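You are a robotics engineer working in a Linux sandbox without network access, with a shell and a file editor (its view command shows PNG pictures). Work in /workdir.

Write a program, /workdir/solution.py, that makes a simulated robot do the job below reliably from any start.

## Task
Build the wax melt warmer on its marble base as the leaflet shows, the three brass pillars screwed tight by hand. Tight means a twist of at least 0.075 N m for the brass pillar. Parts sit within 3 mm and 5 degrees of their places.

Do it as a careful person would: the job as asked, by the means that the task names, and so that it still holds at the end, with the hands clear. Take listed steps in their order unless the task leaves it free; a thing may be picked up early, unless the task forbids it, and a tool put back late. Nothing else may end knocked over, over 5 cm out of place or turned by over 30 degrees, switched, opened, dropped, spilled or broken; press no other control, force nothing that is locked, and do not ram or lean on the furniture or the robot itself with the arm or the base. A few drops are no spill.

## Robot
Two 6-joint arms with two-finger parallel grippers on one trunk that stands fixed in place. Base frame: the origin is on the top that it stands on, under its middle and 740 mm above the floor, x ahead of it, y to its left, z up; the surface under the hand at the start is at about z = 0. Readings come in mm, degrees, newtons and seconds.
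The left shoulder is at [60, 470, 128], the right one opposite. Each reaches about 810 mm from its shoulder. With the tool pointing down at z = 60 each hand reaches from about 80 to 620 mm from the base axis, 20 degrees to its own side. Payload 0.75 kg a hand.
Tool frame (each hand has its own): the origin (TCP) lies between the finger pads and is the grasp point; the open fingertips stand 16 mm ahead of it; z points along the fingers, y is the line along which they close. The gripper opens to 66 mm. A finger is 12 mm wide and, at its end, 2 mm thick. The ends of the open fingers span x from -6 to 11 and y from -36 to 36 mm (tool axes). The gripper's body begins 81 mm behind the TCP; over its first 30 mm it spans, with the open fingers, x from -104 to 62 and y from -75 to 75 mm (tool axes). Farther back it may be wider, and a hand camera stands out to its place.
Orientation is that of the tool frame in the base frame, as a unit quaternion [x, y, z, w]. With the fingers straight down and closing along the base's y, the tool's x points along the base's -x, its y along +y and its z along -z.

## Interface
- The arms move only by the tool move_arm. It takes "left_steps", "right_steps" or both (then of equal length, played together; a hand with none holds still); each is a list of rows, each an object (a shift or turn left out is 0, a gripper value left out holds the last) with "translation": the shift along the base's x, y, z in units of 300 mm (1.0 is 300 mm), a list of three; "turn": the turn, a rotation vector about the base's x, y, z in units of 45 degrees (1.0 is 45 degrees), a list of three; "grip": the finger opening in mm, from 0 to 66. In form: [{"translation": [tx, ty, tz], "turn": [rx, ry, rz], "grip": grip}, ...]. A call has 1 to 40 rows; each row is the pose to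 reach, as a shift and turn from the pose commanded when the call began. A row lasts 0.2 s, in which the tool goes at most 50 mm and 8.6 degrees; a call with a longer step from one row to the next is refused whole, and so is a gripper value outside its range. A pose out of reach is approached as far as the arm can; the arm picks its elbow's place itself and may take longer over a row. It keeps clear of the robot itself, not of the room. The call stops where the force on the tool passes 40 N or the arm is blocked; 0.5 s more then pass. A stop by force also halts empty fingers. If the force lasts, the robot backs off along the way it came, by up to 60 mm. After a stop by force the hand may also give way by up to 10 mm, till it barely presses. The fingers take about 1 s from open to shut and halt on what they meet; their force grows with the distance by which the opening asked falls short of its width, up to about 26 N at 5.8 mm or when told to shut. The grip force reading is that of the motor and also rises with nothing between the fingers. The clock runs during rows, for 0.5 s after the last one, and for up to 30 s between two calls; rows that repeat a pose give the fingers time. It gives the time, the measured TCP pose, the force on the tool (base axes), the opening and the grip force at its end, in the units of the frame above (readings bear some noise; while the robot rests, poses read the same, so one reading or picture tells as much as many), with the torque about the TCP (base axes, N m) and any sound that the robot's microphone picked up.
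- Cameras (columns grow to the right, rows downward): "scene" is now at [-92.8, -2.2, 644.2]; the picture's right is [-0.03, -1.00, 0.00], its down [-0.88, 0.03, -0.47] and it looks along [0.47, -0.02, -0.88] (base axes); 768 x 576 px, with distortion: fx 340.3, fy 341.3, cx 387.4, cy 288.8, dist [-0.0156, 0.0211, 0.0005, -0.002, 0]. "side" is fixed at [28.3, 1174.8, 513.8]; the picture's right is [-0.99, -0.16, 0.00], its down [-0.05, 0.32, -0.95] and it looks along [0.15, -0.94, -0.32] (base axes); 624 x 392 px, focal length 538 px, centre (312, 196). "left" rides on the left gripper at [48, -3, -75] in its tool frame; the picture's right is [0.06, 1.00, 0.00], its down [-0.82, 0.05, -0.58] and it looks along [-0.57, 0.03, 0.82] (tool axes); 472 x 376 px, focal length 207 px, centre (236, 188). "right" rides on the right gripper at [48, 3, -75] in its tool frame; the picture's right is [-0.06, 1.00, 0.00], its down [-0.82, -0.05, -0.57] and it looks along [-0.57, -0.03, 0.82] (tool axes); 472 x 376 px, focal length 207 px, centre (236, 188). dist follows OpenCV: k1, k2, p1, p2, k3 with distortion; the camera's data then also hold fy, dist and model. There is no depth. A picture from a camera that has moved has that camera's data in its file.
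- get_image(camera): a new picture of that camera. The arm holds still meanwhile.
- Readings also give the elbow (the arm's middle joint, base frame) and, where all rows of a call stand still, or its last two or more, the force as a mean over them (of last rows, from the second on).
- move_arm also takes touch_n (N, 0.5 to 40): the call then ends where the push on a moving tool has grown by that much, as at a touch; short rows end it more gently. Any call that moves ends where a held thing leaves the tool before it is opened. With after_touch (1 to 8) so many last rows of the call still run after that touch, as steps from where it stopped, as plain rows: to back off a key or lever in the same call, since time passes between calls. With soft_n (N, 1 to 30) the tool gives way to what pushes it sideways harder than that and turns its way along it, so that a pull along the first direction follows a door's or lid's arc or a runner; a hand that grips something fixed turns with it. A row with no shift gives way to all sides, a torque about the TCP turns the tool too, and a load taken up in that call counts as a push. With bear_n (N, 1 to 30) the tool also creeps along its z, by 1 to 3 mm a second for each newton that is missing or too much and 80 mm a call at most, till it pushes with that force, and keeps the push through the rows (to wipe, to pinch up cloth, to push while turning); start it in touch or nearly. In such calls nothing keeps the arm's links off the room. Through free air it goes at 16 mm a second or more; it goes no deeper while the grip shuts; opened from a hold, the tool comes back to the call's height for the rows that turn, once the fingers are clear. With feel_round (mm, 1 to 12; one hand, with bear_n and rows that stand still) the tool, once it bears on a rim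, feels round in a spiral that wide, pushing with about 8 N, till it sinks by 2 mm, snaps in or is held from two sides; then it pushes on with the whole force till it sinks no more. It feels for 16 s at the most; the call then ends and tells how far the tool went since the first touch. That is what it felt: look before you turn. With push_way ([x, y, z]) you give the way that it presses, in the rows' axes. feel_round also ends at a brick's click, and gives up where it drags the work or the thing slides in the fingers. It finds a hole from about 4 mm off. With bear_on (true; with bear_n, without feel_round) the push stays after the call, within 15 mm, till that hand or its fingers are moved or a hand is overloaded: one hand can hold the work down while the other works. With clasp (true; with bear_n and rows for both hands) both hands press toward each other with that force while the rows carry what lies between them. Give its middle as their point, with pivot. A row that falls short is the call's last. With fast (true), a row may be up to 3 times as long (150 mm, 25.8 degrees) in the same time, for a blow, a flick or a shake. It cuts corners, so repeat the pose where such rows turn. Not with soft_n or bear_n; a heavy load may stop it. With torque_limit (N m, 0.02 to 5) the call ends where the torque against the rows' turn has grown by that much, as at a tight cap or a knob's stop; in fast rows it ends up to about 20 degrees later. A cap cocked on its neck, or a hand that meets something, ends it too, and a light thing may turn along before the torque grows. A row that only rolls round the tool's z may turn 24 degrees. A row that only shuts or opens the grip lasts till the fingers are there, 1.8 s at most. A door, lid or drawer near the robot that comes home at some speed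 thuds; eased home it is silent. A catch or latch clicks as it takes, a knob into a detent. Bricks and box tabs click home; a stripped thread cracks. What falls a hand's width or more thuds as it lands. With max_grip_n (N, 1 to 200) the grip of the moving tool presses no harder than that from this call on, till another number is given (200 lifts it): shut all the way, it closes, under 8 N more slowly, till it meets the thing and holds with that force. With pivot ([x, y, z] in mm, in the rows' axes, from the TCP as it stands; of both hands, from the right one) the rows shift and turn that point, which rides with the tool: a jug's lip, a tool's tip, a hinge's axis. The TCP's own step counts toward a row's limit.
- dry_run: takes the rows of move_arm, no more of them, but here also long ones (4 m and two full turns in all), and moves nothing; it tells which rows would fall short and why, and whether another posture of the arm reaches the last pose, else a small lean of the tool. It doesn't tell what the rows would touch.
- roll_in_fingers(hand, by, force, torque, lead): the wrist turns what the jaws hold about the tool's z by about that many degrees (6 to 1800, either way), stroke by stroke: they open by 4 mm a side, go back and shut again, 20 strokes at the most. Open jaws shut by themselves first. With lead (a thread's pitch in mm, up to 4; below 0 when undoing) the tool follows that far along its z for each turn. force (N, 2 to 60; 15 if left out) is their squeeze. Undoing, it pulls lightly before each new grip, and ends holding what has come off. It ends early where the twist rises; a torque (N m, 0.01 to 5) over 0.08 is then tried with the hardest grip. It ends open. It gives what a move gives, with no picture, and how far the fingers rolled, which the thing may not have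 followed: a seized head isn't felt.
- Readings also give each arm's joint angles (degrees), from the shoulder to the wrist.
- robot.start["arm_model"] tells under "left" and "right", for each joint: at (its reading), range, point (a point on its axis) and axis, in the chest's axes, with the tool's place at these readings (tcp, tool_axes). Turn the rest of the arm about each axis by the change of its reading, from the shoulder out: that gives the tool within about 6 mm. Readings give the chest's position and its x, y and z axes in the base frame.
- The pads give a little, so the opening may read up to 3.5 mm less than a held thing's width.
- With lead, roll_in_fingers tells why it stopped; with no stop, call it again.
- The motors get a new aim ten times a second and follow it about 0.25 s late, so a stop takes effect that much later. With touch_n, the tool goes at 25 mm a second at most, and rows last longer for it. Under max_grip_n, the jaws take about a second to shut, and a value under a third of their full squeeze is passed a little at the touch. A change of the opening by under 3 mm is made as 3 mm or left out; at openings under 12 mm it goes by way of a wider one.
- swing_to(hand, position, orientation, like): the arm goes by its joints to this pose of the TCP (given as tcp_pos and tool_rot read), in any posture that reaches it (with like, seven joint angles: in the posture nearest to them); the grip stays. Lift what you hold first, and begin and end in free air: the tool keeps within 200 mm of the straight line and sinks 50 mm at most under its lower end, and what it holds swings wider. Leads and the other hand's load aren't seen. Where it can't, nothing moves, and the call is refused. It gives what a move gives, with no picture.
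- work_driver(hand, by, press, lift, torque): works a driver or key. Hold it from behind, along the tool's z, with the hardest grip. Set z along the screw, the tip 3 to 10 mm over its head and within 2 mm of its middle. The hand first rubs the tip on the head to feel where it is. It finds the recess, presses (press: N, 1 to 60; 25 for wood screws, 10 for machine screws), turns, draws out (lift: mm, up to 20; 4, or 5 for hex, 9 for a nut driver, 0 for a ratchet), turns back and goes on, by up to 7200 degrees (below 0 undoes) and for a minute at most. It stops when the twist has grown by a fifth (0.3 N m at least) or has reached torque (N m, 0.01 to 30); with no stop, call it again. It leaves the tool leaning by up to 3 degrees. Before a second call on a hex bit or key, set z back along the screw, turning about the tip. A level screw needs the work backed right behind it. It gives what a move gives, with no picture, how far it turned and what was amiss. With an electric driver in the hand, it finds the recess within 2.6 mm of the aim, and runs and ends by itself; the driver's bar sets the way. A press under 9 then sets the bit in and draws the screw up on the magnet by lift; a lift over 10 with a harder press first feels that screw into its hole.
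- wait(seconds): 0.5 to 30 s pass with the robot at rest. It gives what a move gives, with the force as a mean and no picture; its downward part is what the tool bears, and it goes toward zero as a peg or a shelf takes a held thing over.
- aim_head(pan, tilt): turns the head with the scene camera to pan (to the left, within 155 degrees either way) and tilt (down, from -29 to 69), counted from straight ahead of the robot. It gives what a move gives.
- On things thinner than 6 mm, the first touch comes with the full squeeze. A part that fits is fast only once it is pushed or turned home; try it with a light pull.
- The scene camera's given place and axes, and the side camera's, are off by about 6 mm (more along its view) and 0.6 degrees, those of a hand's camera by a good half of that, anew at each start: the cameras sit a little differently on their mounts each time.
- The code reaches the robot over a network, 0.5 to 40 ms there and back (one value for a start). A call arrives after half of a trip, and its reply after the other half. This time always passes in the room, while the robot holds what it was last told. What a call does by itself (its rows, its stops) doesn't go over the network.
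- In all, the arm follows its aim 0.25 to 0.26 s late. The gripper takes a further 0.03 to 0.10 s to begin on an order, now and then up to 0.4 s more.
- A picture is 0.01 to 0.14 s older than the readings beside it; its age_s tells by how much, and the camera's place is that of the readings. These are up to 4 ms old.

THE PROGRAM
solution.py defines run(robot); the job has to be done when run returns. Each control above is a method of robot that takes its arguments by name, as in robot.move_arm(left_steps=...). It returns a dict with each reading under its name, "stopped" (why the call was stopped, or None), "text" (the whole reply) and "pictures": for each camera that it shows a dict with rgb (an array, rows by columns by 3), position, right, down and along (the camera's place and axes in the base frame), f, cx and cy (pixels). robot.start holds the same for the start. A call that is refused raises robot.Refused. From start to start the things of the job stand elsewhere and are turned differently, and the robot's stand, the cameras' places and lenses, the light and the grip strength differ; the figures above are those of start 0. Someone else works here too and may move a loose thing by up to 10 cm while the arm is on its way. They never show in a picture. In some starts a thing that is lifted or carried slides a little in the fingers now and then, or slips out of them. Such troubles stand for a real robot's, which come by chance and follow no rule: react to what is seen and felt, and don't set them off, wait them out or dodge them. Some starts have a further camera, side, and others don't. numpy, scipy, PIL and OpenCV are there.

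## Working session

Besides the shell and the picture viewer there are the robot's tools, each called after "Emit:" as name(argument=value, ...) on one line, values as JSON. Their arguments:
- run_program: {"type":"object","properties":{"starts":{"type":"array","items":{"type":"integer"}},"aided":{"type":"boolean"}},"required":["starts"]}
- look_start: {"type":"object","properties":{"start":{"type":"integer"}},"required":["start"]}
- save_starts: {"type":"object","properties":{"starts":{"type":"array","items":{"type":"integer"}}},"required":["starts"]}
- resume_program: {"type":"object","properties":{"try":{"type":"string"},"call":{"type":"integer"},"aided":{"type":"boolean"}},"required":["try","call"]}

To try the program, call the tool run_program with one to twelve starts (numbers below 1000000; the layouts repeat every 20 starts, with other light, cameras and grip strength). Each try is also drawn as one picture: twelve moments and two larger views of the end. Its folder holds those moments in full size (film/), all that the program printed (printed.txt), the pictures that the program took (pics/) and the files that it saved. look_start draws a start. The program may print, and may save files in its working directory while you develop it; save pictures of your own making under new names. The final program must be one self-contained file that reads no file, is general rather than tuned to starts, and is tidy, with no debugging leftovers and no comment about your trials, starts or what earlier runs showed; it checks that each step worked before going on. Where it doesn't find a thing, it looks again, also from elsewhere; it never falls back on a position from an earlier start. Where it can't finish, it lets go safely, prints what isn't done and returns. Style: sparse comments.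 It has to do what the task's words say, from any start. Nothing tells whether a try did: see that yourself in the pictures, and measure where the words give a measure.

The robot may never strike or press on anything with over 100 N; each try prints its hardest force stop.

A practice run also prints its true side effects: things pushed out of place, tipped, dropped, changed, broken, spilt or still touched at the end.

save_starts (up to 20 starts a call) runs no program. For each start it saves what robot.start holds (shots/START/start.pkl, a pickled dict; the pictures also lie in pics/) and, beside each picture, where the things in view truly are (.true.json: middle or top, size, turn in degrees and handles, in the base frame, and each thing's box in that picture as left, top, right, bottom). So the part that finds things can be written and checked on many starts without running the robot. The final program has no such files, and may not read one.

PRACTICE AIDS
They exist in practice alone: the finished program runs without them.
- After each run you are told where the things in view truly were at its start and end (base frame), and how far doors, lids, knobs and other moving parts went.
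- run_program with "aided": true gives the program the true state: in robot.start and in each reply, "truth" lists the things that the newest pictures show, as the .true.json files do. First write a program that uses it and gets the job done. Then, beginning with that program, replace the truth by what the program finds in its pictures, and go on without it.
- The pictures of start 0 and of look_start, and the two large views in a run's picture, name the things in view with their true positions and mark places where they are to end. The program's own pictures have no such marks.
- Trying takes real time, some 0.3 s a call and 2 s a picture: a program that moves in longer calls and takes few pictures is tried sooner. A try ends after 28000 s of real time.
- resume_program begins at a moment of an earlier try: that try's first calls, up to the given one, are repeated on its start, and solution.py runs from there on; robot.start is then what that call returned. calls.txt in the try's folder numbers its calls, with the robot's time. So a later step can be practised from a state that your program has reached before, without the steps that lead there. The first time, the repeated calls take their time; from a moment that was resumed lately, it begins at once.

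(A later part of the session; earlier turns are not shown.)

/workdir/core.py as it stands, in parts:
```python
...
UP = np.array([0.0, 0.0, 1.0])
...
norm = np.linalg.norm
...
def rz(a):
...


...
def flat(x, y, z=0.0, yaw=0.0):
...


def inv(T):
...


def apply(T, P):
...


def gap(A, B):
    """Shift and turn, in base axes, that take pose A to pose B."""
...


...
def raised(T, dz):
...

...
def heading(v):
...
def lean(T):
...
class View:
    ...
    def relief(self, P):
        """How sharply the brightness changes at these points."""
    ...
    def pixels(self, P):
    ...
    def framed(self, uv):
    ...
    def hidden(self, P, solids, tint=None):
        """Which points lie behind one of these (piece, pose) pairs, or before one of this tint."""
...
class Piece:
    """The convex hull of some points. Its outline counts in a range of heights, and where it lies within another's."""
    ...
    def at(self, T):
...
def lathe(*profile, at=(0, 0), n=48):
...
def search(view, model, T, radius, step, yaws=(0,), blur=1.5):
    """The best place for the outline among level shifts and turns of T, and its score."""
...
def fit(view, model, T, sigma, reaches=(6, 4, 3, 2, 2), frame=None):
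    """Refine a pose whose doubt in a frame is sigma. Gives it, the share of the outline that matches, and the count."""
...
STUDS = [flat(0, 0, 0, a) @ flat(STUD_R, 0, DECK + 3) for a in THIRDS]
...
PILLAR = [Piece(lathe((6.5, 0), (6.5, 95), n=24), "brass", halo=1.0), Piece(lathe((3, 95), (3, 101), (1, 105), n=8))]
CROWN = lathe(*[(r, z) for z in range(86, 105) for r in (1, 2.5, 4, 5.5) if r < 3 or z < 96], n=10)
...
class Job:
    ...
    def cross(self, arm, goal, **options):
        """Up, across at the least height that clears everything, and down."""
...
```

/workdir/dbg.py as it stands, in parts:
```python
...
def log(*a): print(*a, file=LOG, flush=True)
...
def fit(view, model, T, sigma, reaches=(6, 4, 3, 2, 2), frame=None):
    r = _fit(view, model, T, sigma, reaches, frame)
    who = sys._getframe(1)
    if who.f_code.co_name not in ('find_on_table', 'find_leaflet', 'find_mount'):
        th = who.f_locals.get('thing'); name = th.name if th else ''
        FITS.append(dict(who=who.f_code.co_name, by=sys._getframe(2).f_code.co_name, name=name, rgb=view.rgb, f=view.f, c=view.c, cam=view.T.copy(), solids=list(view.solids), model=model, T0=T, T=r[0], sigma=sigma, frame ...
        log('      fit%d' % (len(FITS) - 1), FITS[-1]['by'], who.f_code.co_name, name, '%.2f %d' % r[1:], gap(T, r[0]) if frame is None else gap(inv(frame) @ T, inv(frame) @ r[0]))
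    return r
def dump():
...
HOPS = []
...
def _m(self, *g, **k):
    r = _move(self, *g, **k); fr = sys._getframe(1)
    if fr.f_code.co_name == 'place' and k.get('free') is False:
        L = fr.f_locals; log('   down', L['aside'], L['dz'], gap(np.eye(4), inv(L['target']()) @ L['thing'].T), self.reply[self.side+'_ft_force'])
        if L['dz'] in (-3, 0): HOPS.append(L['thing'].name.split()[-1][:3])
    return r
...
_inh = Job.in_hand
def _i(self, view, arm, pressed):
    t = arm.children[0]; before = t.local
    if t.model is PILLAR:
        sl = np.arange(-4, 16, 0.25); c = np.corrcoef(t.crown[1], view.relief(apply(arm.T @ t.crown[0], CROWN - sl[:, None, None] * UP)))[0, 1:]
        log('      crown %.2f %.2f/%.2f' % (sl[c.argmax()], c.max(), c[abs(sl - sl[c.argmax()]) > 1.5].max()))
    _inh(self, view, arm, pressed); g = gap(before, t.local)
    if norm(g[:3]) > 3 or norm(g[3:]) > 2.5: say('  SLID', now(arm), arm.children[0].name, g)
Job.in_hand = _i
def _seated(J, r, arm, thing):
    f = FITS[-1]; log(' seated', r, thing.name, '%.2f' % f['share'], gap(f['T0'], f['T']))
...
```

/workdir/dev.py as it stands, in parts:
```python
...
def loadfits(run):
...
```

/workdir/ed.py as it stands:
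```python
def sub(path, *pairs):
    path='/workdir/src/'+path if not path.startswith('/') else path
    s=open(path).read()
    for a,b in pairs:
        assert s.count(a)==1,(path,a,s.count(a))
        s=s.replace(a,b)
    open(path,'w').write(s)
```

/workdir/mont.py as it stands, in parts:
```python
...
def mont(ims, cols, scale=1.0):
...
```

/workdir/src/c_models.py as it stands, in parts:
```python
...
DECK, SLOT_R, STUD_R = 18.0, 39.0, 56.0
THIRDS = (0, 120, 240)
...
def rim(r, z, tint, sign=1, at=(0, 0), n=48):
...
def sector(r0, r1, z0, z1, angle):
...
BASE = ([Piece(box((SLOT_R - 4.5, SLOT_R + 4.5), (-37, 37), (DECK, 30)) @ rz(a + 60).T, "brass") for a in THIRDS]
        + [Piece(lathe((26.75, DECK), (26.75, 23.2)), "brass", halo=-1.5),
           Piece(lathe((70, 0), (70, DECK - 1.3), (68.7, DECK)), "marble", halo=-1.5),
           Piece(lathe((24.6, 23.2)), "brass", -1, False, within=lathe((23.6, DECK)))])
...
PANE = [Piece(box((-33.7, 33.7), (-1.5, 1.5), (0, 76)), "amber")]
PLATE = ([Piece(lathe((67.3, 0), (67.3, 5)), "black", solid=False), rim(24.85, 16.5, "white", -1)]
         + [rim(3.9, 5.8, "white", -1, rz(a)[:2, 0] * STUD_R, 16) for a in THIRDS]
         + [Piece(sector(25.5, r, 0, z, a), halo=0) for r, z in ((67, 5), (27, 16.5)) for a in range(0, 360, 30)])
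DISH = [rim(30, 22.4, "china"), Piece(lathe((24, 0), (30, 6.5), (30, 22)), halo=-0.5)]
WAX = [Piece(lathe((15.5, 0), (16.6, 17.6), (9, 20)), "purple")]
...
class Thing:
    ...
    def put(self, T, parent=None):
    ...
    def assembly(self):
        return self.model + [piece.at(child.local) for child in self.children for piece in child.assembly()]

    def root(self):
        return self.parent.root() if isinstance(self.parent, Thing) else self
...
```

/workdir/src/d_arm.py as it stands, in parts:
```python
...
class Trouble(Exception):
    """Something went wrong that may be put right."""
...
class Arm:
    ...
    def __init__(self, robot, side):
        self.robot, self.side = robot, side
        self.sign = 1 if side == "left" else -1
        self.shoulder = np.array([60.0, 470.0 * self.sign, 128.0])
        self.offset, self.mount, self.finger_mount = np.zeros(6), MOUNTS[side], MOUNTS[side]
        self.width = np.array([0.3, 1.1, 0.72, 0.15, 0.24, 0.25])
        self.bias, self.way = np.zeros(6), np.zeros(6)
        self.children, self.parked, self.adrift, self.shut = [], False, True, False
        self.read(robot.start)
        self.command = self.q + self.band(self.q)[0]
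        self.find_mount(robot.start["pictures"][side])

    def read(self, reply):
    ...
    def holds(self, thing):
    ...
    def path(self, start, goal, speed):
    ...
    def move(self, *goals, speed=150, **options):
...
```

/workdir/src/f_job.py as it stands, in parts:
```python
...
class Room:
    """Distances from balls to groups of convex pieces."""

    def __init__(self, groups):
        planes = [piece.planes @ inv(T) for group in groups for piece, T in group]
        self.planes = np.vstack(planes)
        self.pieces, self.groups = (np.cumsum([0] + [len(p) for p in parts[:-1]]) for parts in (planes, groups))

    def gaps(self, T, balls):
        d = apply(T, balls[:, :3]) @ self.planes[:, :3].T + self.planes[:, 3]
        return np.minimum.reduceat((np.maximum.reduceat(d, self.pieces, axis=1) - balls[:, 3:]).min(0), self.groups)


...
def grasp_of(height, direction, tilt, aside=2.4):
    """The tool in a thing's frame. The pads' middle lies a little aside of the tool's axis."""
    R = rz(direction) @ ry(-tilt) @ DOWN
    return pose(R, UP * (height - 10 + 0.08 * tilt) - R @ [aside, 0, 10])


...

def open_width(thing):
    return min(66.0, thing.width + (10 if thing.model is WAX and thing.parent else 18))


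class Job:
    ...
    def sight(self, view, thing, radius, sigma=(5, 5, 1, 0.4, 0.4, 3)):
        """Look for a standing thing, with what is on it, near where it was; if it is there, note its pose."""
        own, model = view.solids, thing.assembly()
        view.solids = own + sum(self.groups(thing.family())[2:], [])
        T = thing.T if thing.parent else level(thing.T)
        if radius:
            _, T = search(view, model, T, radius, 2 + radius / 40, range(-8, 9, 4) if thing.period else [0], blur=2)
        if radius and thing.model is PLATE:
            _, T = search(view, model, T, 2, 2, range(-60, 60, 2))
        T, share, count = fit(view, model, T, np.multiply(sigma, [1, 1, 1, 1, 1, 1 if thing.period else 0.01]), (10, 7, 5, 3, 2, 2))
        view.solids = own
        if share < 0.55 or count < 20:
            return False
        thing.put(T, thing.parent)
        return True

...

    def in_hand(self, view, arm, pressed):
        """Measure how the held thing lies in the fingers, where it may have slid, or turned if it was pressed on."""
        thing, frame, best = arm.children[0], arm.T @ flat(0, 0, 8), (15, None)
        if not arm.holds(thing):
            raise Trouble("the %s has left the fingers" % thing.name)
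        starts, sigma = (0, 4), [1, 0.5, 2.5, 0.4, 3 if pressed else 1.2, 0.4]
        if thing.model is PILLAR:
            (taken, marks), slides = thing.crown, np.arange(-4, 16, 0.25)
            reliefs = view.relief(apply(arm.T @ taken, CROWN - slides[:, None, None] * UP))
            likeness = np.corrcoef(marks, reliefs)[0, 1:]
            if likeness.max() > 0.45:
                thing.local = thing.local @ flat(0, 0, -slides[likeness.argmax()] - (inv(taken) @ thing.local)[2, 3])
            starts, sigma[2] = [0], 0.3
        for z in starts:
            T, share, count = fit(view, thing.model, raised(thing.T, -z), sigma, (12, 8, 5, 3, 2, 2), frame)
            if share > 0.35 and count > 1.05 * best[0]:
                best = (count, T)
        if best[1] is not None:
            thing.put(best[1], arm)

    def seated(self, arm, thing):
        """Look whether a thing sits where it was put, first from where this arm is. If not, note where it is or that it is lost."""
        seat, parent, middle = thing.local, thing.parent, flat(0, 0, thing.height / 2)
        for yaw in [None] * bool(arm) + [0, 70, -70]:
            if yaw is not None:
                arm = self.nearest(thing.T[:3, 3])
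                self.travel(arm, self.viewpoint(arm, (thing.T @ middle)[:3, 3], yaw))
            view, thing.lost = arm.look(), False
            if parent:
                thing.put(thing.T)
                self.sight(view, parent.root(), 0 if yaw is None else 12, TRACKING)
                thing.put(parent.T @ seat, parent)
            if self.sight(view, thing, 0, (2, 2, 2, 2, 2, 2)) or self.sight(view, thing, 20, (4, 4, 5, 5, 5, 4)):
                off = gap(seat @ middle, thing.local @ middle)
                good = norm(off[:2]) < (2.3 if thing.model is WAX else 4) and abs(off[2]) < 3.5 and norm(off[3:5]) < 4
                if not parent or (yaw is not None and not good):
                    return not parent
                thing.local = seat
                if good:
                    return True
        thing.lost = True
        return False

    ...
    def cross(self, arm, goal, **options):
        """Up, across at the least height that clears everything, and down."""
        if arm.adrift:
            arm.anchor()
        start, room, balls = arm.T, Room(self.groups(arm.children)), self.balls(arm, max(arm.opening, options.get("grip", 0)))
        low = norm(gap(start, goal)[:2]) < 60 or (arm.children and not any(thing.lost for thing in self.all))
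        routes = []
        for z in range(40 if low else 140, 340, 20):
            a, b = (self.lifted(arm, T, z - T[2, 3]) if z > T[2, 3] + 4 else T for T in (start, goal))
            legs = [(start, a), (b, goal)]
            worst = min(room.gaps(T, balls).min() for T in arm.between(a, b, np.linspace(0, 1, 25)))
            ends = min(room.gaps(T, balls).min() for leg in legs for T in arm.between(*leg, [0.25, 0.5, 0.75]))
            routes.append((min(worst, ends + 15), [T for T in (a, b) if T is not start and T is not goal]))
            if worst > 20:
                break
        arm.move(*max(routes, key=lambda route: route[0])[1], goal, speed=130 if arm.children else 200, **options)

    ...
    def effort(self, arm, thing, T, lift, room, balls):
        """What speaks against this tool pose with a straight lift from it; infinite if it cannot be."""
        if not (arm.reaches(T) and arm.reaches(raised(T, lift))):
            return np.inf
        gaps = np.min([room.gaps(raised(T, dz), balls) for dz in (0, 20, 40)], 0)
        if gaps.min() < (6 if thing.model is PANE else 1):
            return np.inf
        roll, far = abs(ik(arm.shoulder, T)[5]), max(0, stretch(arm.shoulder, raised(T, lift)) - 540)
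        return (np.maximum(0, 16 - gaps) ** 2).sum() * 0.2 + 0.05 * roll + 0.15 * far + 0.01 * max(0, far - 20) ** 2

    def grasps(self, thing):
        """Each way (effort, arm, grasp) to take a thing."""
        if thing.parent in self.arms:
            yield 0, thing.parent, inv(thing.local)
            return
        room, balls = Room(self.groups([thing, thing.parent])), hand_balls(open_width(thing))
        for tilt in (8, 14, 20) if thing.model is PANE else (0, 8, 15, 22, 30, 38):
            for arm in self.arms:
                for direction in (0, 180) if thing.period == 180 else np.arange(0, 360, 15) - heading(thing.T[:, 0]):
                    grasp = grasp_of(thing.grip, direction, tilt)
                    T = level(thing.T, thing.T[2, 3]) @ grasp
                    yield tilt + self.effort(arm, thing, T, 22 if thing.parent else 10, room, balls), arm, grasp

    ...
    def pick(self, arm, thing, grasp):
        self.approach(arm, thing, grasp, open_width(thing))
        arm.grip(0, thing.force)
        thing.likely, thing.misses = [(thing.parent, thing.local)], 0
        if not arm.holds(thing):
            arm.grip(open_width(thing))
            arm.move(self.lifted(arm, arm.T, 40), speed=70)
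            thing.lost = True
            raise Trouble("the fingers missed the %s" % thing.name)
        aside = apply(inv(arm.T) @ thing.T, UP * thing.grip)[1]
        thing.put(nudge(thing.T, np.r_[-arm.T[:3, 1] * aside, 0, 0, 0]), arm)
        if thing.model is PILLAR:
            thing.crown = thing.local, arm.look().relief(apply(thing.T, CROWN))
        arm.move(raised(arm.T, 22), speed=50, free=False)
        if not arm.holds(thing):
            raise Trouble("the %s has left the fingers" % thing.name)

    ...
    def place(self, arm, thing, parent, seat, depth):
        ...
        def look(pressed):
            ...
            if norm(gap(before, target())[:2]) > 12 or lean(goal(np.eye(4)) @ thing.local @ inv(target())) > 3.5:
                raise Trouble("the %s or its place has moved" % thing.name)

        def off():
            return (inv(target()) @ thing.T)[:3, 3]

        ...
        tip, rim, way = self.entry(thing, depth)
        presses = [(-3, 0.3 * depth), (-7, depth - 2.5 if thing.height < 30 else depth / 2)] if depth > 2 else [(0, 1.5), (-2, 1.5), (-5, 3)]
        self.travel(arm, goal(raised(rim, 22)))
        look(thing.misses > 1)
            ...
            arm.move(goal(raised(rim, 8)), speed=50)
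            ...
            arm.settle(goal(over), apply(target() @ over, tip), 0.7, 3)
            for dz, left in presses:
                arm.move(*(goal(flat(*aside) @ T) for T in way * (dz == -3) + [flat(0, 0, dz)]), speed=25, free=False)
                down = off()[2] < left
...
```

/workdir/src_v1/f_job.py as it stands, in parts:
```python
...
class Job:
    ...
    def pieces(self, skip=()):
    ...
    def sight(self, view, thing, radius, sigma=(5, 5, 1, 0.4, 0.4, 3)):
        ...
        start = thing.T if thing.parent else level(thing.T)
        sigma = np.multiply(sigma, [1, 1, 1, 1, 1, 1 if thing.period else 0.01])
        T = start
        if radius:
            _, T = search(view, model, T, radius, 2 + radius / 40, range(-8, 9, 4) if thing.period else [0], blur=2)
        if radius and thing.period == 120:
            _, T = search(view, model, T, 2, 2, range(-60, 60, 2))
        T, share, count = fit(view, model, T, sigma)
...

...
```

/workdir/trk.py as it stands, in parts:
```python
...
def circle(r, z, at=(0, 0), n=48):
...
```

```bash
cd /workdir && cat > t38.py <<'EOF'
from dev import *
np.set_printoptions(precision=1)
def track(view,marks,T,tool):
    slides=np.arange(-5,12,0.25); side=np.arange(-1,1.1,0.25)
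    shifts=np.array([T[:3,2]*-s+tool[:3,1]*y for s in slides for y in side])
    c=np.corrcoef(marks,view.relief(apply(T,CROWN)+shifts[:,None]))[0,1:].reshape(len(slides),-1)
    i,j=np.unravel_index(c.argmax(),c.shape)
    return slides[i],side[j],c.max(),c[abs(slides-slides[i])>1.5].max()
for run in sys.argv[1:] if 0 else ['025_start32','025_start25','025_start28','024_start27','025_start21']:
    F=loadfits(run); last=None; prev=-9
    for i,e in enumerate(F):
        if e['who']=='in_hand' and e['name']=='brass pillar' and e['rgb'] is not last:
            last=e['rgb']; v=e['view']; fr=e['frame']
            if i-prev>6 or F[i-1]['name']=='pillar block':
                L=inv(fr)@e['T0']; marks=v.relief(apply(e['T0'],CROWN)); L0=L; print(run,'ref',i)
            prev=i; T=fr@L; out=''
            for rep in range(2):
                T,s,c=fit(v,PILLAR,T,[1,.5,.3,.4,3 if run=='025_start32' and i in(67,69,75,77,79) else 1.2,.4],(12,8,5,3,2,2),fr)
                sl,y,p,q=track(v,marks,T,fr); out+=' | %.2f %d slide %.2f y%.1f %.2f/%.2f'%(s,c,sl,y,p,q)
                if p>0.5: T=T@flat(0,0,-sl)
            L=inv(fr)@T; print('  ',i,out,gap(np.eye(4),inv(L0)@L)[2].round(1),gap(L0,L))
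EOF
python t38.py
```

```text
025_start32 ref 32
   32  | 0.95 118 slide -0.25 y-0.5 0.98/0.52 | 0.93 115 slide -0.25 y-0.5 0.99/0.52 0.2 [ 0.5 -0.3 -0.5  0.4  0.2 -0.2]
   34  | 0.94 116 slide -0.25 y-0.5 0.95/0.50 | 0.93 115 slide -0.25 y-0.5 0.95/0.50 0.3 [ 0.5 -0.3 -0.6  0.4 -0.1 -0.2]
   36  | 0.92 115 slide -0.25 y-0.5 0.89/0.48 | 0.92 115 slide -0.25 y-0.5 0.88/0.47 0.4 [ 0.7 -0.1 -0.9  0.3 -0.2 -0.2]
025_start32 ref 47
   47  | 0.88 99 slide 0.00 y0.2 0.97/0.64 | 0.88 100 slide 0.25 y0.5 0.96/0.62 -0.1 [-0.   1.6  0.2 -1.   0.2  0.6]
   49  | 0.88 100 slide 0.25 y0.5 0.95/0.59 | 0.88 100 slide 0.25 y0.5 0.94/0.59 -0.4 [-0.1  1.7  0.5 -1.1  0.4  0.7]
   51  | 0.83 93 slide 0.00 y0.5 0.88/0.57 | 0.82 92 slide 0.25 y0.5 0.88/0.57 -0.4 [ 0.6  1.5  0.1 -0.9  1.4  0.6]
025_start32 ref 63
   63  | 0.83 72 slide -0.25 y-0.2 1.00/0.47 | 0.81 71 slide -0.25 y-0.2 0.99/0.47 0.3 [ 0.3 -0.2 -0.4  0.3  0.  -0.1]
   65  | 0.84 76 slide -0.25 y-0.2 0.98/0.47 | 0.85 77 slide -0.25 y-0.2 0.97/0.47 0.6 [ 1.2 -0.1 -1.   0.2  0.4 -0.1]
   67  | 0.91 92 slide -1.25 y-0.5 0.59/0.36 | 0.89 92 slide -1.25 y-0.5 0.56/0.36 3.1 [ 6.3  0.3 -5.  -0.2  4.7  0. ]
   69  | 0.88 99 slide 11.00 y-1.0 0.42/0.41 | 0.88 99 slide 10.75 y-1.0 0.42/0.41 3.3 [11.5  0.8 -6.5 -0.5  8.5  0.1]
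   71  | 0.82 90 slide -1.00 y-0.2 0.43/0.41 | 0.89 98 slide -1.00 y-0.5 0.44/0.41 2.9 [10.6 -0.2 -5.9  0.3  7.7 -0.2]
   73  | 0.86 96 slide 11.50 y-0.5 0.40/0.36 | 0.87 97 slide 11.75 y-0.5 0.40/0.37 3.0 [11.9  0.2 -6.4 -0.   8.7 -0.1]
   75  | 0.88 103 slide 10.50 y-1.0 0.39/0.31 | 0.91 106 slide 10.50 y-1.0 0.39/0.32 3.8 [15.3  0.5 -8.1 -0.2 11.9 -0. ]
   77  | 0.90 112 slide 10.00 y-1.0 0.42/0.37 | 0.90 111 slide 10.00 y-1.0 0.42/0.37 5.3 [ 19.4   0.5 -10.8  -0.2  16.2  -0.1]
   79  | 0.83 110 slide 9.50 y-1.0 0.41/0.38 | 0.86 114 slide 10.00 y-1.0 0.41/0.37 8.0 [ 24.4   0.3 -15.   -0.   22.1  -0.1]
025_start25 ref 30
   30  | 0.74 69 slide 0.00 y-0.5 0.99/0.40 | 0.86 80 slide -0.50 y-1.0 0.92/0.37 0.3 [ 1.  -1.  -0.6  1.3  0.6 -0.3]
   32  | 0.75 71 slide -0.50 y-1.0 0.94/0.37 | 0.78 75 slide -0.50 y-1.0 0.93/0.36 0.9 [ 1.7 -1.2 -1.4  1.3  0.3 -0.3]
   34  | 0.82 81 slide -1.00 y-0.8 0.83/0.33 | 0.82 84 slide 0.00 y-0.8 0.83/0.30 1.8 [ 3.3 -1.1 -2.7  1.3  1.4 -0.3]
025_start25 ref 46
   46  | 0.87 81 slide -0.25 y-0.5 0.98/0.39 | 0.88 82 slide -0.50 y-0.5 0.98/0.42 0.6 [ 0.7 -0.1 -0.8  0.4  0.1 -0.1]
   48  | 0.89 85 slide -0.25 y-0.5 0.95/0.39 | 0.92 87 slide -0.25 y-0.8 0.94/0.39 0.8 [ 1.1 -0.1 -1.1  0.5 -0.  -0.1]
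   50  | 0.91 88 slide -0.25 y-0.8 0.90/0.37 | 0.95 92 slide -0.25 y-0.8 0.90/0.38 1.2 [ 2.3 -0.3 -1.9  0.7  0.8 -0.2]
025_start25 ref 61
   61  | 0.69 45 slide 0.00 y-0.8 1.00/0.48 | 0.68 44 slide 0.00 y-0.8 0.98/0.50 -0.1 [-0.7  0.2  0.1  0.4 -0.4  0. ]
   63  | 0.73 48 slide 0.25 y-1.0 0.94/0.48 | 0.73 48 slide 0.50 y-1.0 0.94/0.45 -0.8 [-0.5  0.3  0.8  0.3  0.1  0. ]
   65  | 0.78 50 slide 0.50 y-0.8 0.90/0.49 | 0.81 51 slide 0.75 y-0.8 0.90/0.46 -2.0 [-0.9 -0.1  2.   0.5  0.4  0. ]
025_start28 ref 31
   31  | 0.53 44 slide -1.00 y0.2 0.97/0.36 | 0.57 50 slide -0.50 y0.2 0.96/0.37 1.2 [ 1.9  0.4 -1.5 -0.4  0.4  0.1]
   33  | 0.60 52 slide -2.00 y0.2 0.90/0.35 | 0.57 50 slide -0.50 y0.2 0.87/0.36 3.3 [ 2.   0.5 -3.6 -0.6 -0.7  0.1]
   35  | 0.53 47 slide 1.00 y0.2 0.86/0.36 | 0.66 57 slide -2.75 y0.2 0.78/0.40 4.5 [ 1.8  0.6 -4.8 -0.9 -2.5  0.1]
025_start28 ref 46
   46  | 0.89 85 slide -1.75 y0.0 0.97/0.36 | 0.82 80 slide -0.25 y0.0 0.97/0.35 1.3 [ 1.2 -0.4 -1.7  0.2 -0.1 -0.1]
   48  | 0.88 87 slide -1.25 y0.0 0.89/0.33 | 0.84 85 slide -1.75 y-0.2 0.82/0.35 3.4 [ 0.9 -0.3 -3.7  0.2 -1.9 -0.1]
   50  | 0.88 90 slide -2.25 y-0.2 0.70/0.29 | 0.78 79 slide -2.00 y-0.2 0.65/0.27 6.2 [ 2.  -0.8 -6.9  0.5 -3.1 -0.1]
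025_start28 ref 61
   61  | 0.88 71 slide 0.00 y0.2 1.00/0.46 | 0.88 71 slide 0.00 y0.2 0.99/0.47 -0.1 [ 0.6 -0.4 -0.   0.1  0.5 -0. ]
   63  | 0.89 72 slide 0.00 y0.2 0.95/0.48 | 0.89 72 slide 0.00 y0.2 0.95/0.48 -0.1 [ 0.7 -0.6  0.   0.2  0.6 -0.1]
   65  | 0.84 70 slide 0.00 y0.2 0.85/0.43 | 0.83 69 slide 0.00 y0.2 0.85/0.45 -0.1 [ 1.9 -0.7 -0.2  0.3  1.6 -0.1]
024_start27 ref 28
   28  | 0.89 87 slide -0.25 y0.8 0.98/0.64 | 0.85 84 slide 0.00 y1.0 0.98/0.60 0.1 [ 0.2  0.9 -0.2 -1.  -0.   0.4]
   29  | 0.89 87 slide 0.00 y1.0 0.89/0.56 | 0.89 86 slide 0.00 y1.0 0.89/0.56 0.1 [-0.6  1.1  0.1 -1.1 -0.6  0.4]
   31  | 0.92 90 slide 0.00 y1.0 0.89/0.55 | 0.92 90 slide 0.00 y1.0 0.89/0.55 0.1 [-0.4  1.1  0.1 -1.1 -0.5  0.4]
024_start27 ref 43
   43  | 0.82 63 slide -1.00 y0.2 0.98/0.38 | 0.77 61 slide -1.00 y0.2 0.97/0.37 1.7 [ 1.4 -1.2 -1.9  0.6  0.1 -0.1]
   44  | 0.68 54 slide -0.25 y0.0 0.62/0.33 | 0.69 53 slide -0.50 y0.0 0.61/0.30 2.3 [ 0.3 -0.3 -2.3  0.2 -1.  -0. ]
   46  | 0.78 63 slide 0.00 y0.0 0.64/0.34 | 0.78 63 slide 0.00 y0.0 0.64/0.34 2.2 [ 0.6 -0.1 -2.3  0.2 -0.8 -0.1]
024_start27 ref 58
   58  | 0.91 60 slide -1.25 y0.8 0.98/0.35 | 0.92 60 slide -1.25 y0.8 0.93/0.33 2.4 [ 1.7 -0.2 -2.4 -0.3 -0.1 -0. ]
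   59  | 0.76 50 slide -1.00 y0.8 0.81/0.34 | 0.73 48 slide -0.50 y1.0 0.79/0.29 3.8 [ 1.3  0.8 -3.8 -1.  -0.9 -0. ]
   61  | 0.73 49 slide -0.25 y1.0 0.80/0.32 | 0.73 49 slide -0.25 y1.0 0.79/0.33 4.2 [ 1.6  0.7 -4.1 -0.9 -0.9  0. ]
025_start21 ref 31
   31  | 0.76 68 slide -2.75 y0.0 0.89/0.36 | 0.75 69 slide -1.00 y0.0 0.81/0.36 3.1 [ 3.  -0.9 -3.6  0.5  0.1 -0.1]
   33  | 0.80 75 slide -0.25 y-0.2 0.80/0.33 | 0.79 74 slide -0.25 y-0.2 0.80/0.33 3.6 [ 3.5 -1.  -4.1  0.6  0.3 -0.1]
   35  | 0.71 65 slide -0.25 y-0.5 0.74/0.34 | 0.72 65 slide -1.50 y-0.5 0.70/0.35 4.9 [ 2.7 -0.7 -5.3  0.4 -1.3 -0.1]
025_start21 ref 46
   46  | 0.85 86 slide -1.00 y0.2 0.97/0.14 | 0.81 83 slide -0.75 y0.2 0.94/0.18 1.1 [ 2.  -0.1 -1.6 -0.2  0.3  0. ]
   48  | 0.86 89 slide -1.25 y0.2 0.88/0.20 | 0.81 84 slide 0.00 y0.2 0.88/0.22 1.9 [ 2.3 -0.2 -2.6 -0.2 -0.   0. ]
   50  | 0.90 95 slide -0.75 y0.5 0.81/0.20 | 0.86 90 slide 0.00 y0.5 0.82/0.17 2.4 [ 2.9  0.  -3.2 -0.4  0.1  0.1]
025_start21 ref 61
   61  | 0.85 93 slide -1.00 y0.2 0.98/0.32 | 0.88 97 slide -1.00 y0.2 0.95/0.33 1.0 [ 1.2 -0.5 -1.6  0.1 -0.2 -0. ]
   63  | 0.88 98 slide -0.25 y0.2 0.86/0.29 | 0.89 99 slide -0.25 y0.2 0.83/0.30 1.2 [ 1.2 -0.6 -1.8  0.2 -0.5 -0.1]
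   65  | 0.87 97 slide -0.50 y0.0 0.79/0.29 | 0.87 97 slide -0.50 y0.0 0.77/0.29 1.8 [ 1.1 -0.7 -2.4  0.3 -1.  -0.1]
```

```bash
cd /workdir && sed -i 's/\[1,.5,.3,.4,3 if/[.05,.5,.05,.4,3 if/' t38.py && python t38.py | cut -c1-150
```

```text
025_start32 ref 32
   32  | 0.94 116 slide 0.00 y-0.5 0.97/0.52 | 0.94 116 slide 0.00 y-0.5 0.98/0.53 0.0 [ 0.7 -0.3 -0.4  0.4  0.7 -0.2]
   34  | 0.94 117 slide 0.00 y-0.5 0.95/0.51 | 0.94 117 slide 0.00 y-0.5 0.95/0.51 0.0 [ 0.6 -0.3 -0.4  0.5  0.6 -0.3]
   36  | 0.93 116 slide 0.00 y-0.5 0.90/0.49 | 0.93 116 slide 0.00 y-0.5 0.90/0.49 0.0 [ 0.8 -0.1 -0.4  0.3  0.7 -0.2]
025_start32 ref 47
   47  | 0.87 98 slide 0.00 y0.2 0.97/0.62 | 0.87 98 slide 0.00 y0.2 0.97/0.62 0.0 [-0.2  1.6  0.1 -1.  -0.2  0.6]
   49  | 0.86 97 slide 0.00 y0.5 0.95/0.59 | 0.87 99 slide 0.00 y0.5 0.95/0.59 0.0 [-0.2  1.7  0.1 -1.1 -0.1  0.7]
   51  | 0.85 97 slide 0.00 y0.5 0.88/0.56 | 0.84 96 slide 0.00 y0.5 0.88/0.57 0.0 [ 0.4  1.5 -0.3 -0.9  0.4  0.6]
025_start32 ref 63
   63  | 0.83 72 slide 0.00 y-0.2 1.00/0.47 | 0.80 70 slide 0.00 y-0.2 0.99/0.47 0.0 [ 0.3 -0.2 -0.1  0.3  0.3 -0.1]
   65  | 0.81 71 slide 0.25 y-0.2 0.98/0.47 | 0.84 74 slide 0.00 y-0.2 0.98/0.47 -0.2 [ 1.1 -0.1 -0.1  0.2  0.9 -0.1]
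   67  | 0.92 90 slide -1.50 y-0.5 0.62/0.37 | 0.80 81 slide 0.25 y-0.5 0.62/0.30 1.5 [ 6.7  0.3 -3.4 -0.2  6.2  0. ]
   69  | 0.90 94 slide -0.50 y-0.5 0.46/0.40 | 0.90 95 slide -0.50 y-0.5 0.46/0.40 2.3 [11.3  0.8 -5.5 -0.6 10.5  0.2]
   71  | 0.78 85 slide -0.25 y-0.2 0.51/0.36 | 0.83 89 slide 0.00 y-0.5 0.52/0.35 2.4 [10.4 -0.1 -5.3  0.3  9.7 -0.1]
   73  | 0.76 84 slide 0.00 y-0.5 0.45/0.34 | 0.74 83 slide 0.00 y-0.5 0.45/0.34 2.7 [11.9  0.2 -6.   0.  11.1 -0. ]
   75  | 0.86 97 slide -0.50 y-0.5 0.38/0.37 | 0.87 98 slide -0.50 y-0.5 0.38/0.37 3.6 [15.4  0.5 -8.  -0.3 14.5  0.1]
   77  | 0.90 109 slide 10.75 y-1.0 0.41/0.33 | 0.91 109 slide 10.75 y-1.0 0.41/0.33 5.0 [ 19.4   0.6 -10.5  -0.4  18.5   0.2]
   79  | 0.88 116 slide 9.75 y-0.8 0.41/0.38 | 0.87 115 slide 9.75 y-0.8 0.41/0.37 7.6 [ 24.7   0.4 -14.6  -0.1  24.2   0.1]
025_start25 ref 30
   30  | 0.73 67 slide 0.25 y-0.5 0.99/0.41 | 0.83 76 slide 0.00 y-1.0 0.92/0.34 -0.2 [ 1.1 -1.  -0.1  1.2  0.9 -0.3]
   32  | 0.74 70 slide 0.25 y-1.0 0.91/0.34 | 0.78 74 slide 0.00 y-1.0 0.92/0.35 -0.4 [ 1.7 -1.2 -0.   1.3  1.4 -0.3]
   34  | 0.82 79 slide -0.50 y-1.0 0.85/0.31 | 0.80 78 slide 0.00 y-1.0 0.83/0.32 0.2 [ 3.1 -1.3 -1.   1.4  2.8 -0.4]
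025_start25 ref 46
   46  | 0.88 82 slide 0.25 y-0.5 0.99/0.41 | 0.90 83 slide 0.00 y-0.5 0.99/0.39 -0.2 [ 0.8 -0.1  0.   0.3  0.6 -0.1]
   48  | 0.87 81 slide 0.00 y-0.8 0.98/0.41 | 0.87 81 slide 0.00 y-0.8 0.98/0.40 -0.2 [ 1.  -0.1 -0.   0.4  0.8 -0.1]
   50  | 0.90 85 slide 0.00 y-0.8 0.92/0.38 | 0.94 88 slide 0.00 y-0.8 0.92/0.38 -0.2 [ 2.  -0.4 -0.4  0.7  1.7 -0.2]
025_start25 ref 61
   61  | 0.68 45 slide -0.25 y-0.5 0.99/0.47 | 0.68 44 slide 0.00 y-0.8 0.99/0.49 0.2 [-0.6  0.3 -0.2  0.3 -0.5  0. ]
   63  | 0.73 48 slide 0.00 y-0.8 0.93/0.46 | 0.73 48 slide 0.00 y-0.8 0.93/0.47 0.2 [-0.2  0.5 -0.2  0.2 -0.2  0. ]
   65  | 0.77 50 slide 0.00 y-0.8 0.91/0.47 | 0.78 51 slide 0.00 y-0.8 0.91/0.47 0.2 [-0.4  0.3 -0.2  0.3 -0.3  0. ]
025_start28 ref 31
   31  | 0.56 47 slide 0.50 y0.2 0.99/0.33 | 0.56 47 slide 0.00 y0.2 0.99/0.34 -0.4 [ 1.8  0.5  0.2 -0.4  1.5  0.1]
   33  | 0.54 45 slide 0.00 y0.2 0.95/0.36 | 0.52 43 slide 0.00 y0.5 0.95/0.35 -0.4 [ 1.5  0.5  0.2 -0.5  1.2  0.1]
   35  | 0.69 57 slide 1.50 y0.5 0.79/0.36 | 0.65 52 slide 0.00 y0.5 0.80/0.40 -2.0 [ 1.3  0.5  1.8 -0.7  0.8  0.1]
025_start28 ref 46
   46  | 0.78 75 slide 0.25 y0.0 1.00/0.33 | 0.78 74 slide 0.00 y0.0 1.00/0.33 -0.2 [ 1.  -0.4 -0.   0.2  0.8 -0.1]
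   48  | 0.79 75 slide 0.00 y0.2 0.93/0.34 | 0.80 76 slide 0.00 y0.2 0.94/0.34 -0.2 [ 0.9 -0.1 -0.  -0.   0.8  0. ]
   50  | 0.74 71 slide 0.00 y0.5 0.87/0.32 | 0.74 71 slide 0.00 y0.5 0.87/0.32 -0.2 [ 1.7 -0.5 -0.3  0.2  1.5 -0.1]
025_start28 ref 61
   61  | 0.86 69 slide 0.25 y0.2 1.00/0.45 | 0.88 71 slide 0.00 y0.2 0.99/0.44 -0.2 [ 0.6 -0.4  0.1  0.1  0.5 -0. ]
   63  | 0.90 73 slide 0.00 y0.2 0.95/0.46 | 0.89 72 slide 0.00 y0.2 0.95/0.47 -0.2 [ 0.7 -0.6  0.1  0.2  0.6 -0.1]
   65  | 0.84 70 slide -0.25 y0.2 0.85/0.47 | 0.84 70 slide 0.25 y0.2 0.85/0.44 -0.2 [ 1.9 -0.6 -0.1  0.3  1.6 -0.1]
024_start27 ref 28
   28  | 0.88 86 slide 0.00 y0.8 0.99/0.63 | 0.86 85 slide 0.00 y1.0 0.98/0.62 0.0 [ 0.2  0.9 -0.1 -1.   0.2  0.4]
   29  | 0.90 87 slide -0.25 y1.0 0.89/0.57 | 0.90 88 slide 0.25 y1.0 0.89/0.56 -0.0 [-0.5  1.1  0.2 -1.1 -0.5  0.4]
   31  | 0.92 90 slide 0.00 y1.0 0.89/0.55 | 0.92 90 slide 0.00 y1.0 0.89/0.55 -0.0 [-0.5  1.1  0.2 -1.1 -0.4  0.4]
024_start27 ref 43
   43  | 0.75 58 slide 0.50 y0.2 0.99/0.36 | 0.82 63 slide 0.00 y0.2 0.99/0.36 -0.4 [ 1.3 -1.3  0.3  0.6  1.  -0.1]
   44  | 0.72 53 slide -0.50 y0.0 0.63/0.32 | 0.75 56 slide 0.00 y0.0 0.63/0.32 -0.0 [ 0.  -0.3 -0.   0.2 -0.  -0. ]
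   46  | 0.82 62 slide 0.00 y0.0 0.65/0.34 | 0.82 62 slide 0.00 y0.0 0.65/0.34 0.0 [ 0.2 -0.2 -0.   0.1  0.2 -0. ]
024_start27 ref 58
   58  | 0.77 51 slide 0.50 y0.8 0.99/0.35 | 0.83 54 slide 0.00 y1.0 1.00/0.35 -0.5 [ 1.  -0.7  0.5 -0.2  0.8 -0. ]
   59  | 0.75 47 slide -0.25 y1.0 0.86/0.37 | 0.81 51 slide 0.00 y1.0 0.84/0.32 -0.2 [ 0.4  0.5  0.2 -1.   0.3 -0. ]
   61  | 0.78 49 slide 0.00 y1.0 0.77/0.31 | 0.76 48 slide 0.00 y1.0 0.70/0.30 -0.2 [ 0.6  0.6  0.2 -1.2  0.5 -0. ]
025_start21 ref 31
   31  | 0.67 58 slide 0.75 y0.2 0.97/0.32 | 0.72 63 slide 0.25 y0.5 0.97/0.35 -0.8 [ 2.8 -0.7  0.5  0.2  2.2 -0.1]
   33  | 0.70 60 slide 0.00 y0.2 0.95/0.36 | 0.70 60 slide 0.00 y0.2 0.95/0.37 -0.8 [ 2.8 -0.6  0.5  0.2  2.2 -0.1]
   35  | 0.61 52 slide 0.25 y-0.2 0.89/0.33 | 0.58 49 slide 0.00 y-0.5 0.89/0.33 -1.1 [ 2.1 -0.8  0.9  0.6  1.6 -0.1]
025_start21 ref 46
   46  | 0.80 80 slide 0.50 y0.2 0.98/0.12 | 0.81 79 slide 0.00 y0.2 0.97/0.12 -0.4 [ 2.  -0.1 -0.1 -0.1  1.7  0. ]
   48  | 0.78 76 slide 0.00 y0.0 0.92/0.26 | 0.76 74 slide 0.00 y0.0 0.93/0.26 -0.4 [ 1.9 -0.2 -0.   0.1  1.6 -0. ]
   50  | 0.86 86 slide 0.00 y0.2 0.89/0.14 | 0.86 85 slide 0.00 y0.2 0.90/0.14 -0.4 [ 2.3 -0.  -0.2 -0.2  2.   0. ]
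025_start21 ref 61
   61  | 0.77 86 slide 0.25 y0.2 0.99/0.28 | 0.79 87 slide 0.00 y0.2 0.99/0.29 -0.2 [ 1.5 -0.5 -0.4  0.1  1.2 -0.1]
   63  | 0.86 95 slide 0.00 y0.2 0.91/0.28 | 0.85 93 slide 0.00 y0.2 0.90/0.28 -0.2 [ 1.2 -0.6 -0.3  0.1  0.9 -0.1]
   65  | 0.82 90 slide 0.00 y0.5 0.84/0.28 | 0.82 90 slide 0.00 y0.5 0.84/0.28 -0.2 [ 1.2 -0.5 -0.3  0.   0.9 -0. ]
```

```bash
cd /workdir && cat > t39.py <<'EOF'
from dev import *
import sys
np.set_printoptions(precision=1)
R=[]
for run in sys.argv[1:]:
    F=loadfits(run)
    for i,e in enumerate(F[:-2]):
        if e['who']=='in_hand' and e['name']=='brass pillar' and F[i+1]['name']=='marble base' and F[i+2]['name']!='brass pillar':
            B=F[i+1]['T']; d=min((e['T'][:3,3]-(B@S)[:3,3] for S in STUDS),key=norm)
            fr=e['frame']; ax=np.cross(fr[:3,1],-UP); ax/=norm(ax)
            R.append([d@ax,d@fr[:3,1],d[2]]); print(run,i,np.array(R[-1]),'tilt %.0f'%lean(fr),'lean %.1f'%lean(inv(B)@e['T']), '%.1f'%(ax@fr[:3,0]))
print(np.median(R,0),np.std(R,0))
EOF
python t39.py 025_start32 025_start25 025_start28 025_start21 025_start36
```

```text
025_start32 36 [ 0.3 -0.   0.3] tilt 30 lean 0.2 0.9
025_start32 51 [-0.6  0.2 -0.6] tilt 30 lean 0.6 0.9
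025_start32 79 [-0.8  0.4 -0.7] tilt 32 lean 1.6 0.9
025_start25 34 [-0.6 -0.  -0.1] tilt 17 lean 0.2 1.0
025_start25 50 [-0.9  0.7  0.3] tilt 16 lean 0.9 1.0
025_start25 65 [0.5 0.5 1.8] tilt 0 lean 0.2 1.0
025_start28 35 [ 0.1 -0.7 -2.3] tilt 7 lean 0.2 1.0
025_start28 50 [-0.8 -0.1 -0.9] tilt 15 lean 0.3 1.0
025_start28 65 [ 0.6 -0.   0.6] tilt 9 lean 0.6 1.0
025_start21 35 [ 0.8 -0.4  0.2] tilt 7 lean 0.7 1.0
025_start21 50 [0.6 0.  0.1] tilt 15 lean 0.4 1.0
025_start21 65 [ 1.5  0.1 -0.3] tilt 22 lean 0.2 0.9
025_start36 36 [ 1.4 -0.5  3.4] tilt 14 lean 2.0 1.0
025_start36 51 [ 0.6 -0.7  0.3] tilt 14 lean 0.9 1.0
025_start36 66 [ 0.7 -0.   1.4] tilt 15 lean 0.4 1.0
[ 0.5 -0.   0.2] [0.8 0.4 1.3]
```

```bash
cd /workdir && cat > /tmp/e.py <<'EOF'
import sys; sys.path.insert(0,'/workdir')
from ed import sub
s=open('/workdir/src/f_job.py').read()
a=s.index('    def in_hand('); b=s.index('    def seated(')
s=s[:a]+'''    def in_hand(self, view, arm, pressed):
        """Measure how the held thing lies in the fingers, where it may have slid, or turned if it was pressed on."""
        thing, frame = arm.children[0], arm.T @ flat(0, 0, 8)
        if not arm.holds(thing):
            raise Trouble("the %s has left the fingers" % thing.name)

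        def refit(sigma, drops):
            best = (15, thing.T)
            for drop in drops:
                T, share, count = fit(view, thing.model, raised(thing.T, -drop), sigma, (12, 8, 5, 3, 2, 2), frame)
                if share > 0.35 and count > 1.05 * best[0]:
                    best = (count, T)
            thing.put(best[1], arm)

        swing = 3 if pressed else 1.2
        if thing.model is not PILLAR:
            return refit([1, 0.5, 2.5, 0.4, swing, 0.4], (0, 4))
        for _ in range(2):
            refit([0.15, 0.5, 0.1, 0.4, swing, 0.4], [0])
            thing.local = thing.local @ flat(0, 0, crown_shift(view, thing, frame[:3, 1]))

'''+s[b:]
s=s.replace('''def open_width(thing):''','''def crown_shift(view, pillar, across):
    """How far along its axis a pillar's top must be moved to look as it did when it was gripped."""
    shifts = np.array([[z, y] for z in np.arange(-12, 4, 0.25) for y in np.arange(-1.5, 1.6, 0.5)])
    reliefs = view.relief(apply(pillar.T, CROWN) + (shifts @ [pillar.T[:3, 2], across])[:, None])
    likeness = np.corrcoef(pillar.crown, reliefs)[0, 1:]
    return shifts[likeness.argmax(), 0] if likeness.max() > 0.5 else 0.0


def open_width(thing):''')
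open('/workdir/src/f_job.py','w').write(s)
sub('f_job.py',
('thing.crown = thing.local, arm.look()','thing.crown = arm.look()'),
('''        if radius and thing.model is PLATE:
            _, T = search(view, model, T, 2, 2, range(-60, 60, 2))
        T, share, count = fit(view, model, T, np.multiply(sigma, [1, 1, 1, 1, 1, 1 if thing.period else 0.01]), (10, 7, 5, 3, 2, 2))
''','''        sigma = np.multiply(sigma, [1, 1, 1, 1, 1, 1 if thing.period else 0.01])
        T, share, count = fit(view, model, T, sigma, (10, 7, 5, 3, 2, 2))
        if radius and thing.model is PLATE:
            _, T = search(view, PIN_HOLES + SECTORS, T, 1, 1, range(-60, 60, 2))
            T, share, count = fit(view, model, T, sigma, (4, 3, 2, 2))
'''),
('''    """Distances from balls to groups of convex pieces."""
''','''    """Distances from balls to groups of convex pieces. The first group is the robot, which keeps a margin of its own."""
'''),
('''        self.planes = np.vstack(planes)
''','''        self.planes, self.margins = np.vstack(planes), np.eye(len(groups))[0] * 15
'''),
('''.min(0), self.groups)
''','''.min(0), self.groups) - self.margins
'''),
('''(0, 8, 15, 22, 30, 38):
            for arm''','''(0, 8, -8, 15, -15, 22, 30, 38):
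            for arm'''),
('''yield tilt + self.effort(''','''yield max(tilt, -2 * tilt) + self.effort('''),
('''height - 10 + 0.08 * tilt''','''height - 10 + 0.08 * abs(tilt)'''),
('''        return (np.maximum(0, 16 - gaps) ** 2).sum() * 0.2 + 0.05 * roll + 0.15 * far + 0.01 * max(0, far - 20) ** 2
''','''        stops = sum(norm(gap(S, T)[:2]) < 30 and norm(gap(S, T)[3:]) < 20 for S in arm.stops)
        return 0.2 * (np.maximum(0, 16 - gaps) ** 2).sum() + 0.05 * roll + 0.15 * far + 0.01 * max(0, far - 20) ** 2 + 25 * stops
'''),
('''                if arm.adrift:
                    arm.move(self.lifted''','''                if arm.adrift:
                    arm.stops.append(arm.T)
                    arm.move(self.lifted'''),
('''        presses = [(-3, 0.3 * depth), (-7, depth - 2.5 if thing.height < 30 else depth / 2)] if depth > 2 else [(0, 1.5), (-2, 1.5), (-5, 3)]
''',''),
('''            for dz, left in presses:
''','''            for dz, left in presses(thing, depth):
'''),
('''def open_width(thing):''','''def presses(thing, depth):
    """Heights to aim at in turn, each with the height under which the thing then counts as down."""
    if depth <= 2:
        return [(0, 1.5), (-2, 1.5), (-5, 3)]
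    gentle = [(depth - 5, -9)] if thing.model is PILLAR else []
    return gentle + [(-3, 0.3 * depth), (-7, depth - 2.5 if thing.height < 30 else depth / 2)]


def open_width(thing):'''))
sub('d_arm.py',('''        self.children, self.parked, self.adrift, self.shut = [], False, True, False
''','''        self.children, self.stops = [], []
        self.parked, self.adrift, self.shut = False, True, False
'''))
sub('c_models.py',
('''PLATE = ([Piece(lathe((67.3, 0), (67.3, 5)), "black", solid=False), rim(24.85, 16.5, "white", -1)]
         + [rim(3.9, 5.8, "white", -1, rz(a)[:2, 0] * STUD_R, 16) for a in THIRDS]
         + [Piece(sector(25.5, r, 0, z, a), halo=0) for r, z in ((67, 5), (27, 16.5)) for a in range(0, 360, 30)])
''','''LEANING_PANE = [Piece(PANE[0].P, halo=2.0)]
PIN_HOLES = [rim(3.9, 5.8, "white", -1, rz(a)[:2, 0] * STUD_R, 16) for a in THIRDS]
SECTORS = [Piece(sector(25.5, r, 0, z, a), halo=0) for r, z in ((67, 5), (27, 16.5)) for a in range(0, 360, 30)]
PLATE = [Piece(lathe((67.3, 0), (67.3, 5)), "black", solid=False), rim(24.85, 16.5, "white", -1)] + PIN_HOLES + SECTORS
'''),
('''        return self.model + [piece.at(child.local) for child in self.children for piece in child.assembly()]
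''','''        return self.model + [piece.at(child.local) for child in self.children
                             for piece in (LEANING_PANE if self.model is BASE and child.model is PANE else child.assembly())]
'''))
s=open('/workdir/dbg.py').read()
a=s.index("    if t.model is PILLAR:"); b=s.index("    _inh(self, view")
s=s[:a]+s[b:]
s=s.replace("def _seated(","""_cs = crown_shift
def crown_shift(view, pillar, across):
    r = _cs(view, pillar, across); log('      crown', r, '%.2f' % np.corrcoef(pillar.crown, view.relief(apply(pillar.T @ flat(0, 0, r), CROWN)))[0, 1]); return r
def _seated(""")
s=s.replace("who=who.f_code.co_name, by","who=who.f_code.co_name.replace('refit', 'in_hand'), by").replace("if L['dz'] in (-3, 0): HOPS","if L['dz'] == presses(L['thing'], L['depth'])[0][0]: HOPS")
open('/workdir/dbg.py','w').write(s)
EOF
python /tmp/e.py && ./build.sh dbg.py && cat > t40.py <<'EOF'
from dev import *
import sys
ims=[]
for run in sys.argv[1:]:
    F=loadfits(run); out=[]
    for i,e in enumerate(F):
        if e['by']=='track' and e['name']=='top plate' and e['share']>0.5:
            v=e['view']; r=[]
            for y0 in (0,25,60):
                T=fit(v,PLATE,e['T']@flat(1,1,1,y0),e['sigma'],(10,7,5,3,2,2))[0]
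                sc,T=search(v,PIN_HOLES+SECTORS,T,1,1,range(-60,60,2)); T,s,c=fit(v,PLATE,T,e['sigma'],(4,3,2,2)); r.append(heading(T[:,0])%120)
            out.append('%d:%s(%.2f)'%(i,'/'.join('%.0f'%x for x in r),sc))
    print(run,' '.join(out))
EOF
python t40.py 025_start21 025_start25 025_start28 025_start32 025_start36 024_start27 020_start4 020_start5 020_start6 020_start8 020_start9
```

```text
025_start21 103:26/24/26(0.13) 105:26/26/26(0.18) 107:24/26/27(0.11) 109:26/26/26(0.29) 111:27/26/24(0.11) 113:26/26/26(0.22) 115:26/25/26(0.09) 117:26/26/27(0.19) 119:26/26/26(0.10) 121:26/26/27(0.19) 123:26/24/27(0.11) 125:26/26/26(0.43) 127:26/26/24(0.12) 129:26/26/27(0.21)
025_start25 103:77/77/77(0.27)
025_start28 106:118/118/118(0.20) 107:117/117/117(0.20)
025_start32 119:26/27/27(0.13) 120:27/27/25(0.11) 122:26/25/26(0.32) 126:27/24/27(0.12) 127:26/26/24(0.14)
025_start36 104:83/83/83(0.16) 106:83/83/83(0.13) 108:84/84/84(0.17) 164:25/25/25(0.53) 166:25/25/25(0.59) 221:55/55/55(0.62)
024_start27 120:86/86/86(0.56)Traceback (most recent call last):
  File "/workdir/t40.py", line 7, in <module>
    if e['by']=='track' and e['name']=='top plate' and e['share']>0.5:
       ~^^^^^^
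KeyError: 'by'
```

```bash
cd /workdir && cat > t41.py <<'EOF'
from dev import *
import sys,os
TR={'025_start21':26,'025_start25':77,'025_start28':118,'025_start32':26,'025_start36':83,'024_start27':None}
if not os.path.exists('/tmp/plate.pkl'):
    E=[]
    for run in TR:
        F=loadfits(run)
        E+=[(run,i,e) for i,e in enumerate(F) if e['by']=='track' and e['name']=='top plate' and e['share']>0.5 and not(run[-2:]=='21' and i>113)]
    pickle.dump(E,open('/tmp/plate.pkl','wb'))
E=pickle.load(open('/tmp/plate.pkl','rb'))
ims=[]
for run,i,e in E:
    v=e['view']; T=fit(v,PLATE,e['T'],e['sigma'],(10,7,5,3,2,2))[0]
    sc,T=search(v,PIN_HOLES+SECTORS,T,1,1,range(-60,60,2)); T,s,c=fit(v,PLATE,T,e['sigma'],(4,3,2,2))
    for a in THIRDS:
        u=v.pixels(apply(T,rz(a)@[56,0,5]))
        if v.framed(u) and 20<u[0]<450 and 20<u[1]<355 and not v.hidden(apply(T,[rz(a)@[56,0,6]]),v.solids)[0]:
            x,y=u.round().astype(int); im=cv2.resize(np.clip(v.rgb[y-18:y+18,x-18:x+18,::-1]*2.0,0,255).astype(np.uint8),None,fx=4,fy=4,interpolation=cv2.INTER_CUBIC)
            for w in v.pixels(apply(T,lathe((3.9,5.8),at=rz(a)[:2,0]*56,n=12))): cv2.circle(im,tuple(((w-[x-18,y-18]+.5)*4).astype(int).tolist()),1,(0,0,255),-1)
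            ims.append(im)
cv2.imwrite('v/a.png',mont(ims,10,1))
EOF
python t41.py
```

```text
(no output)
```

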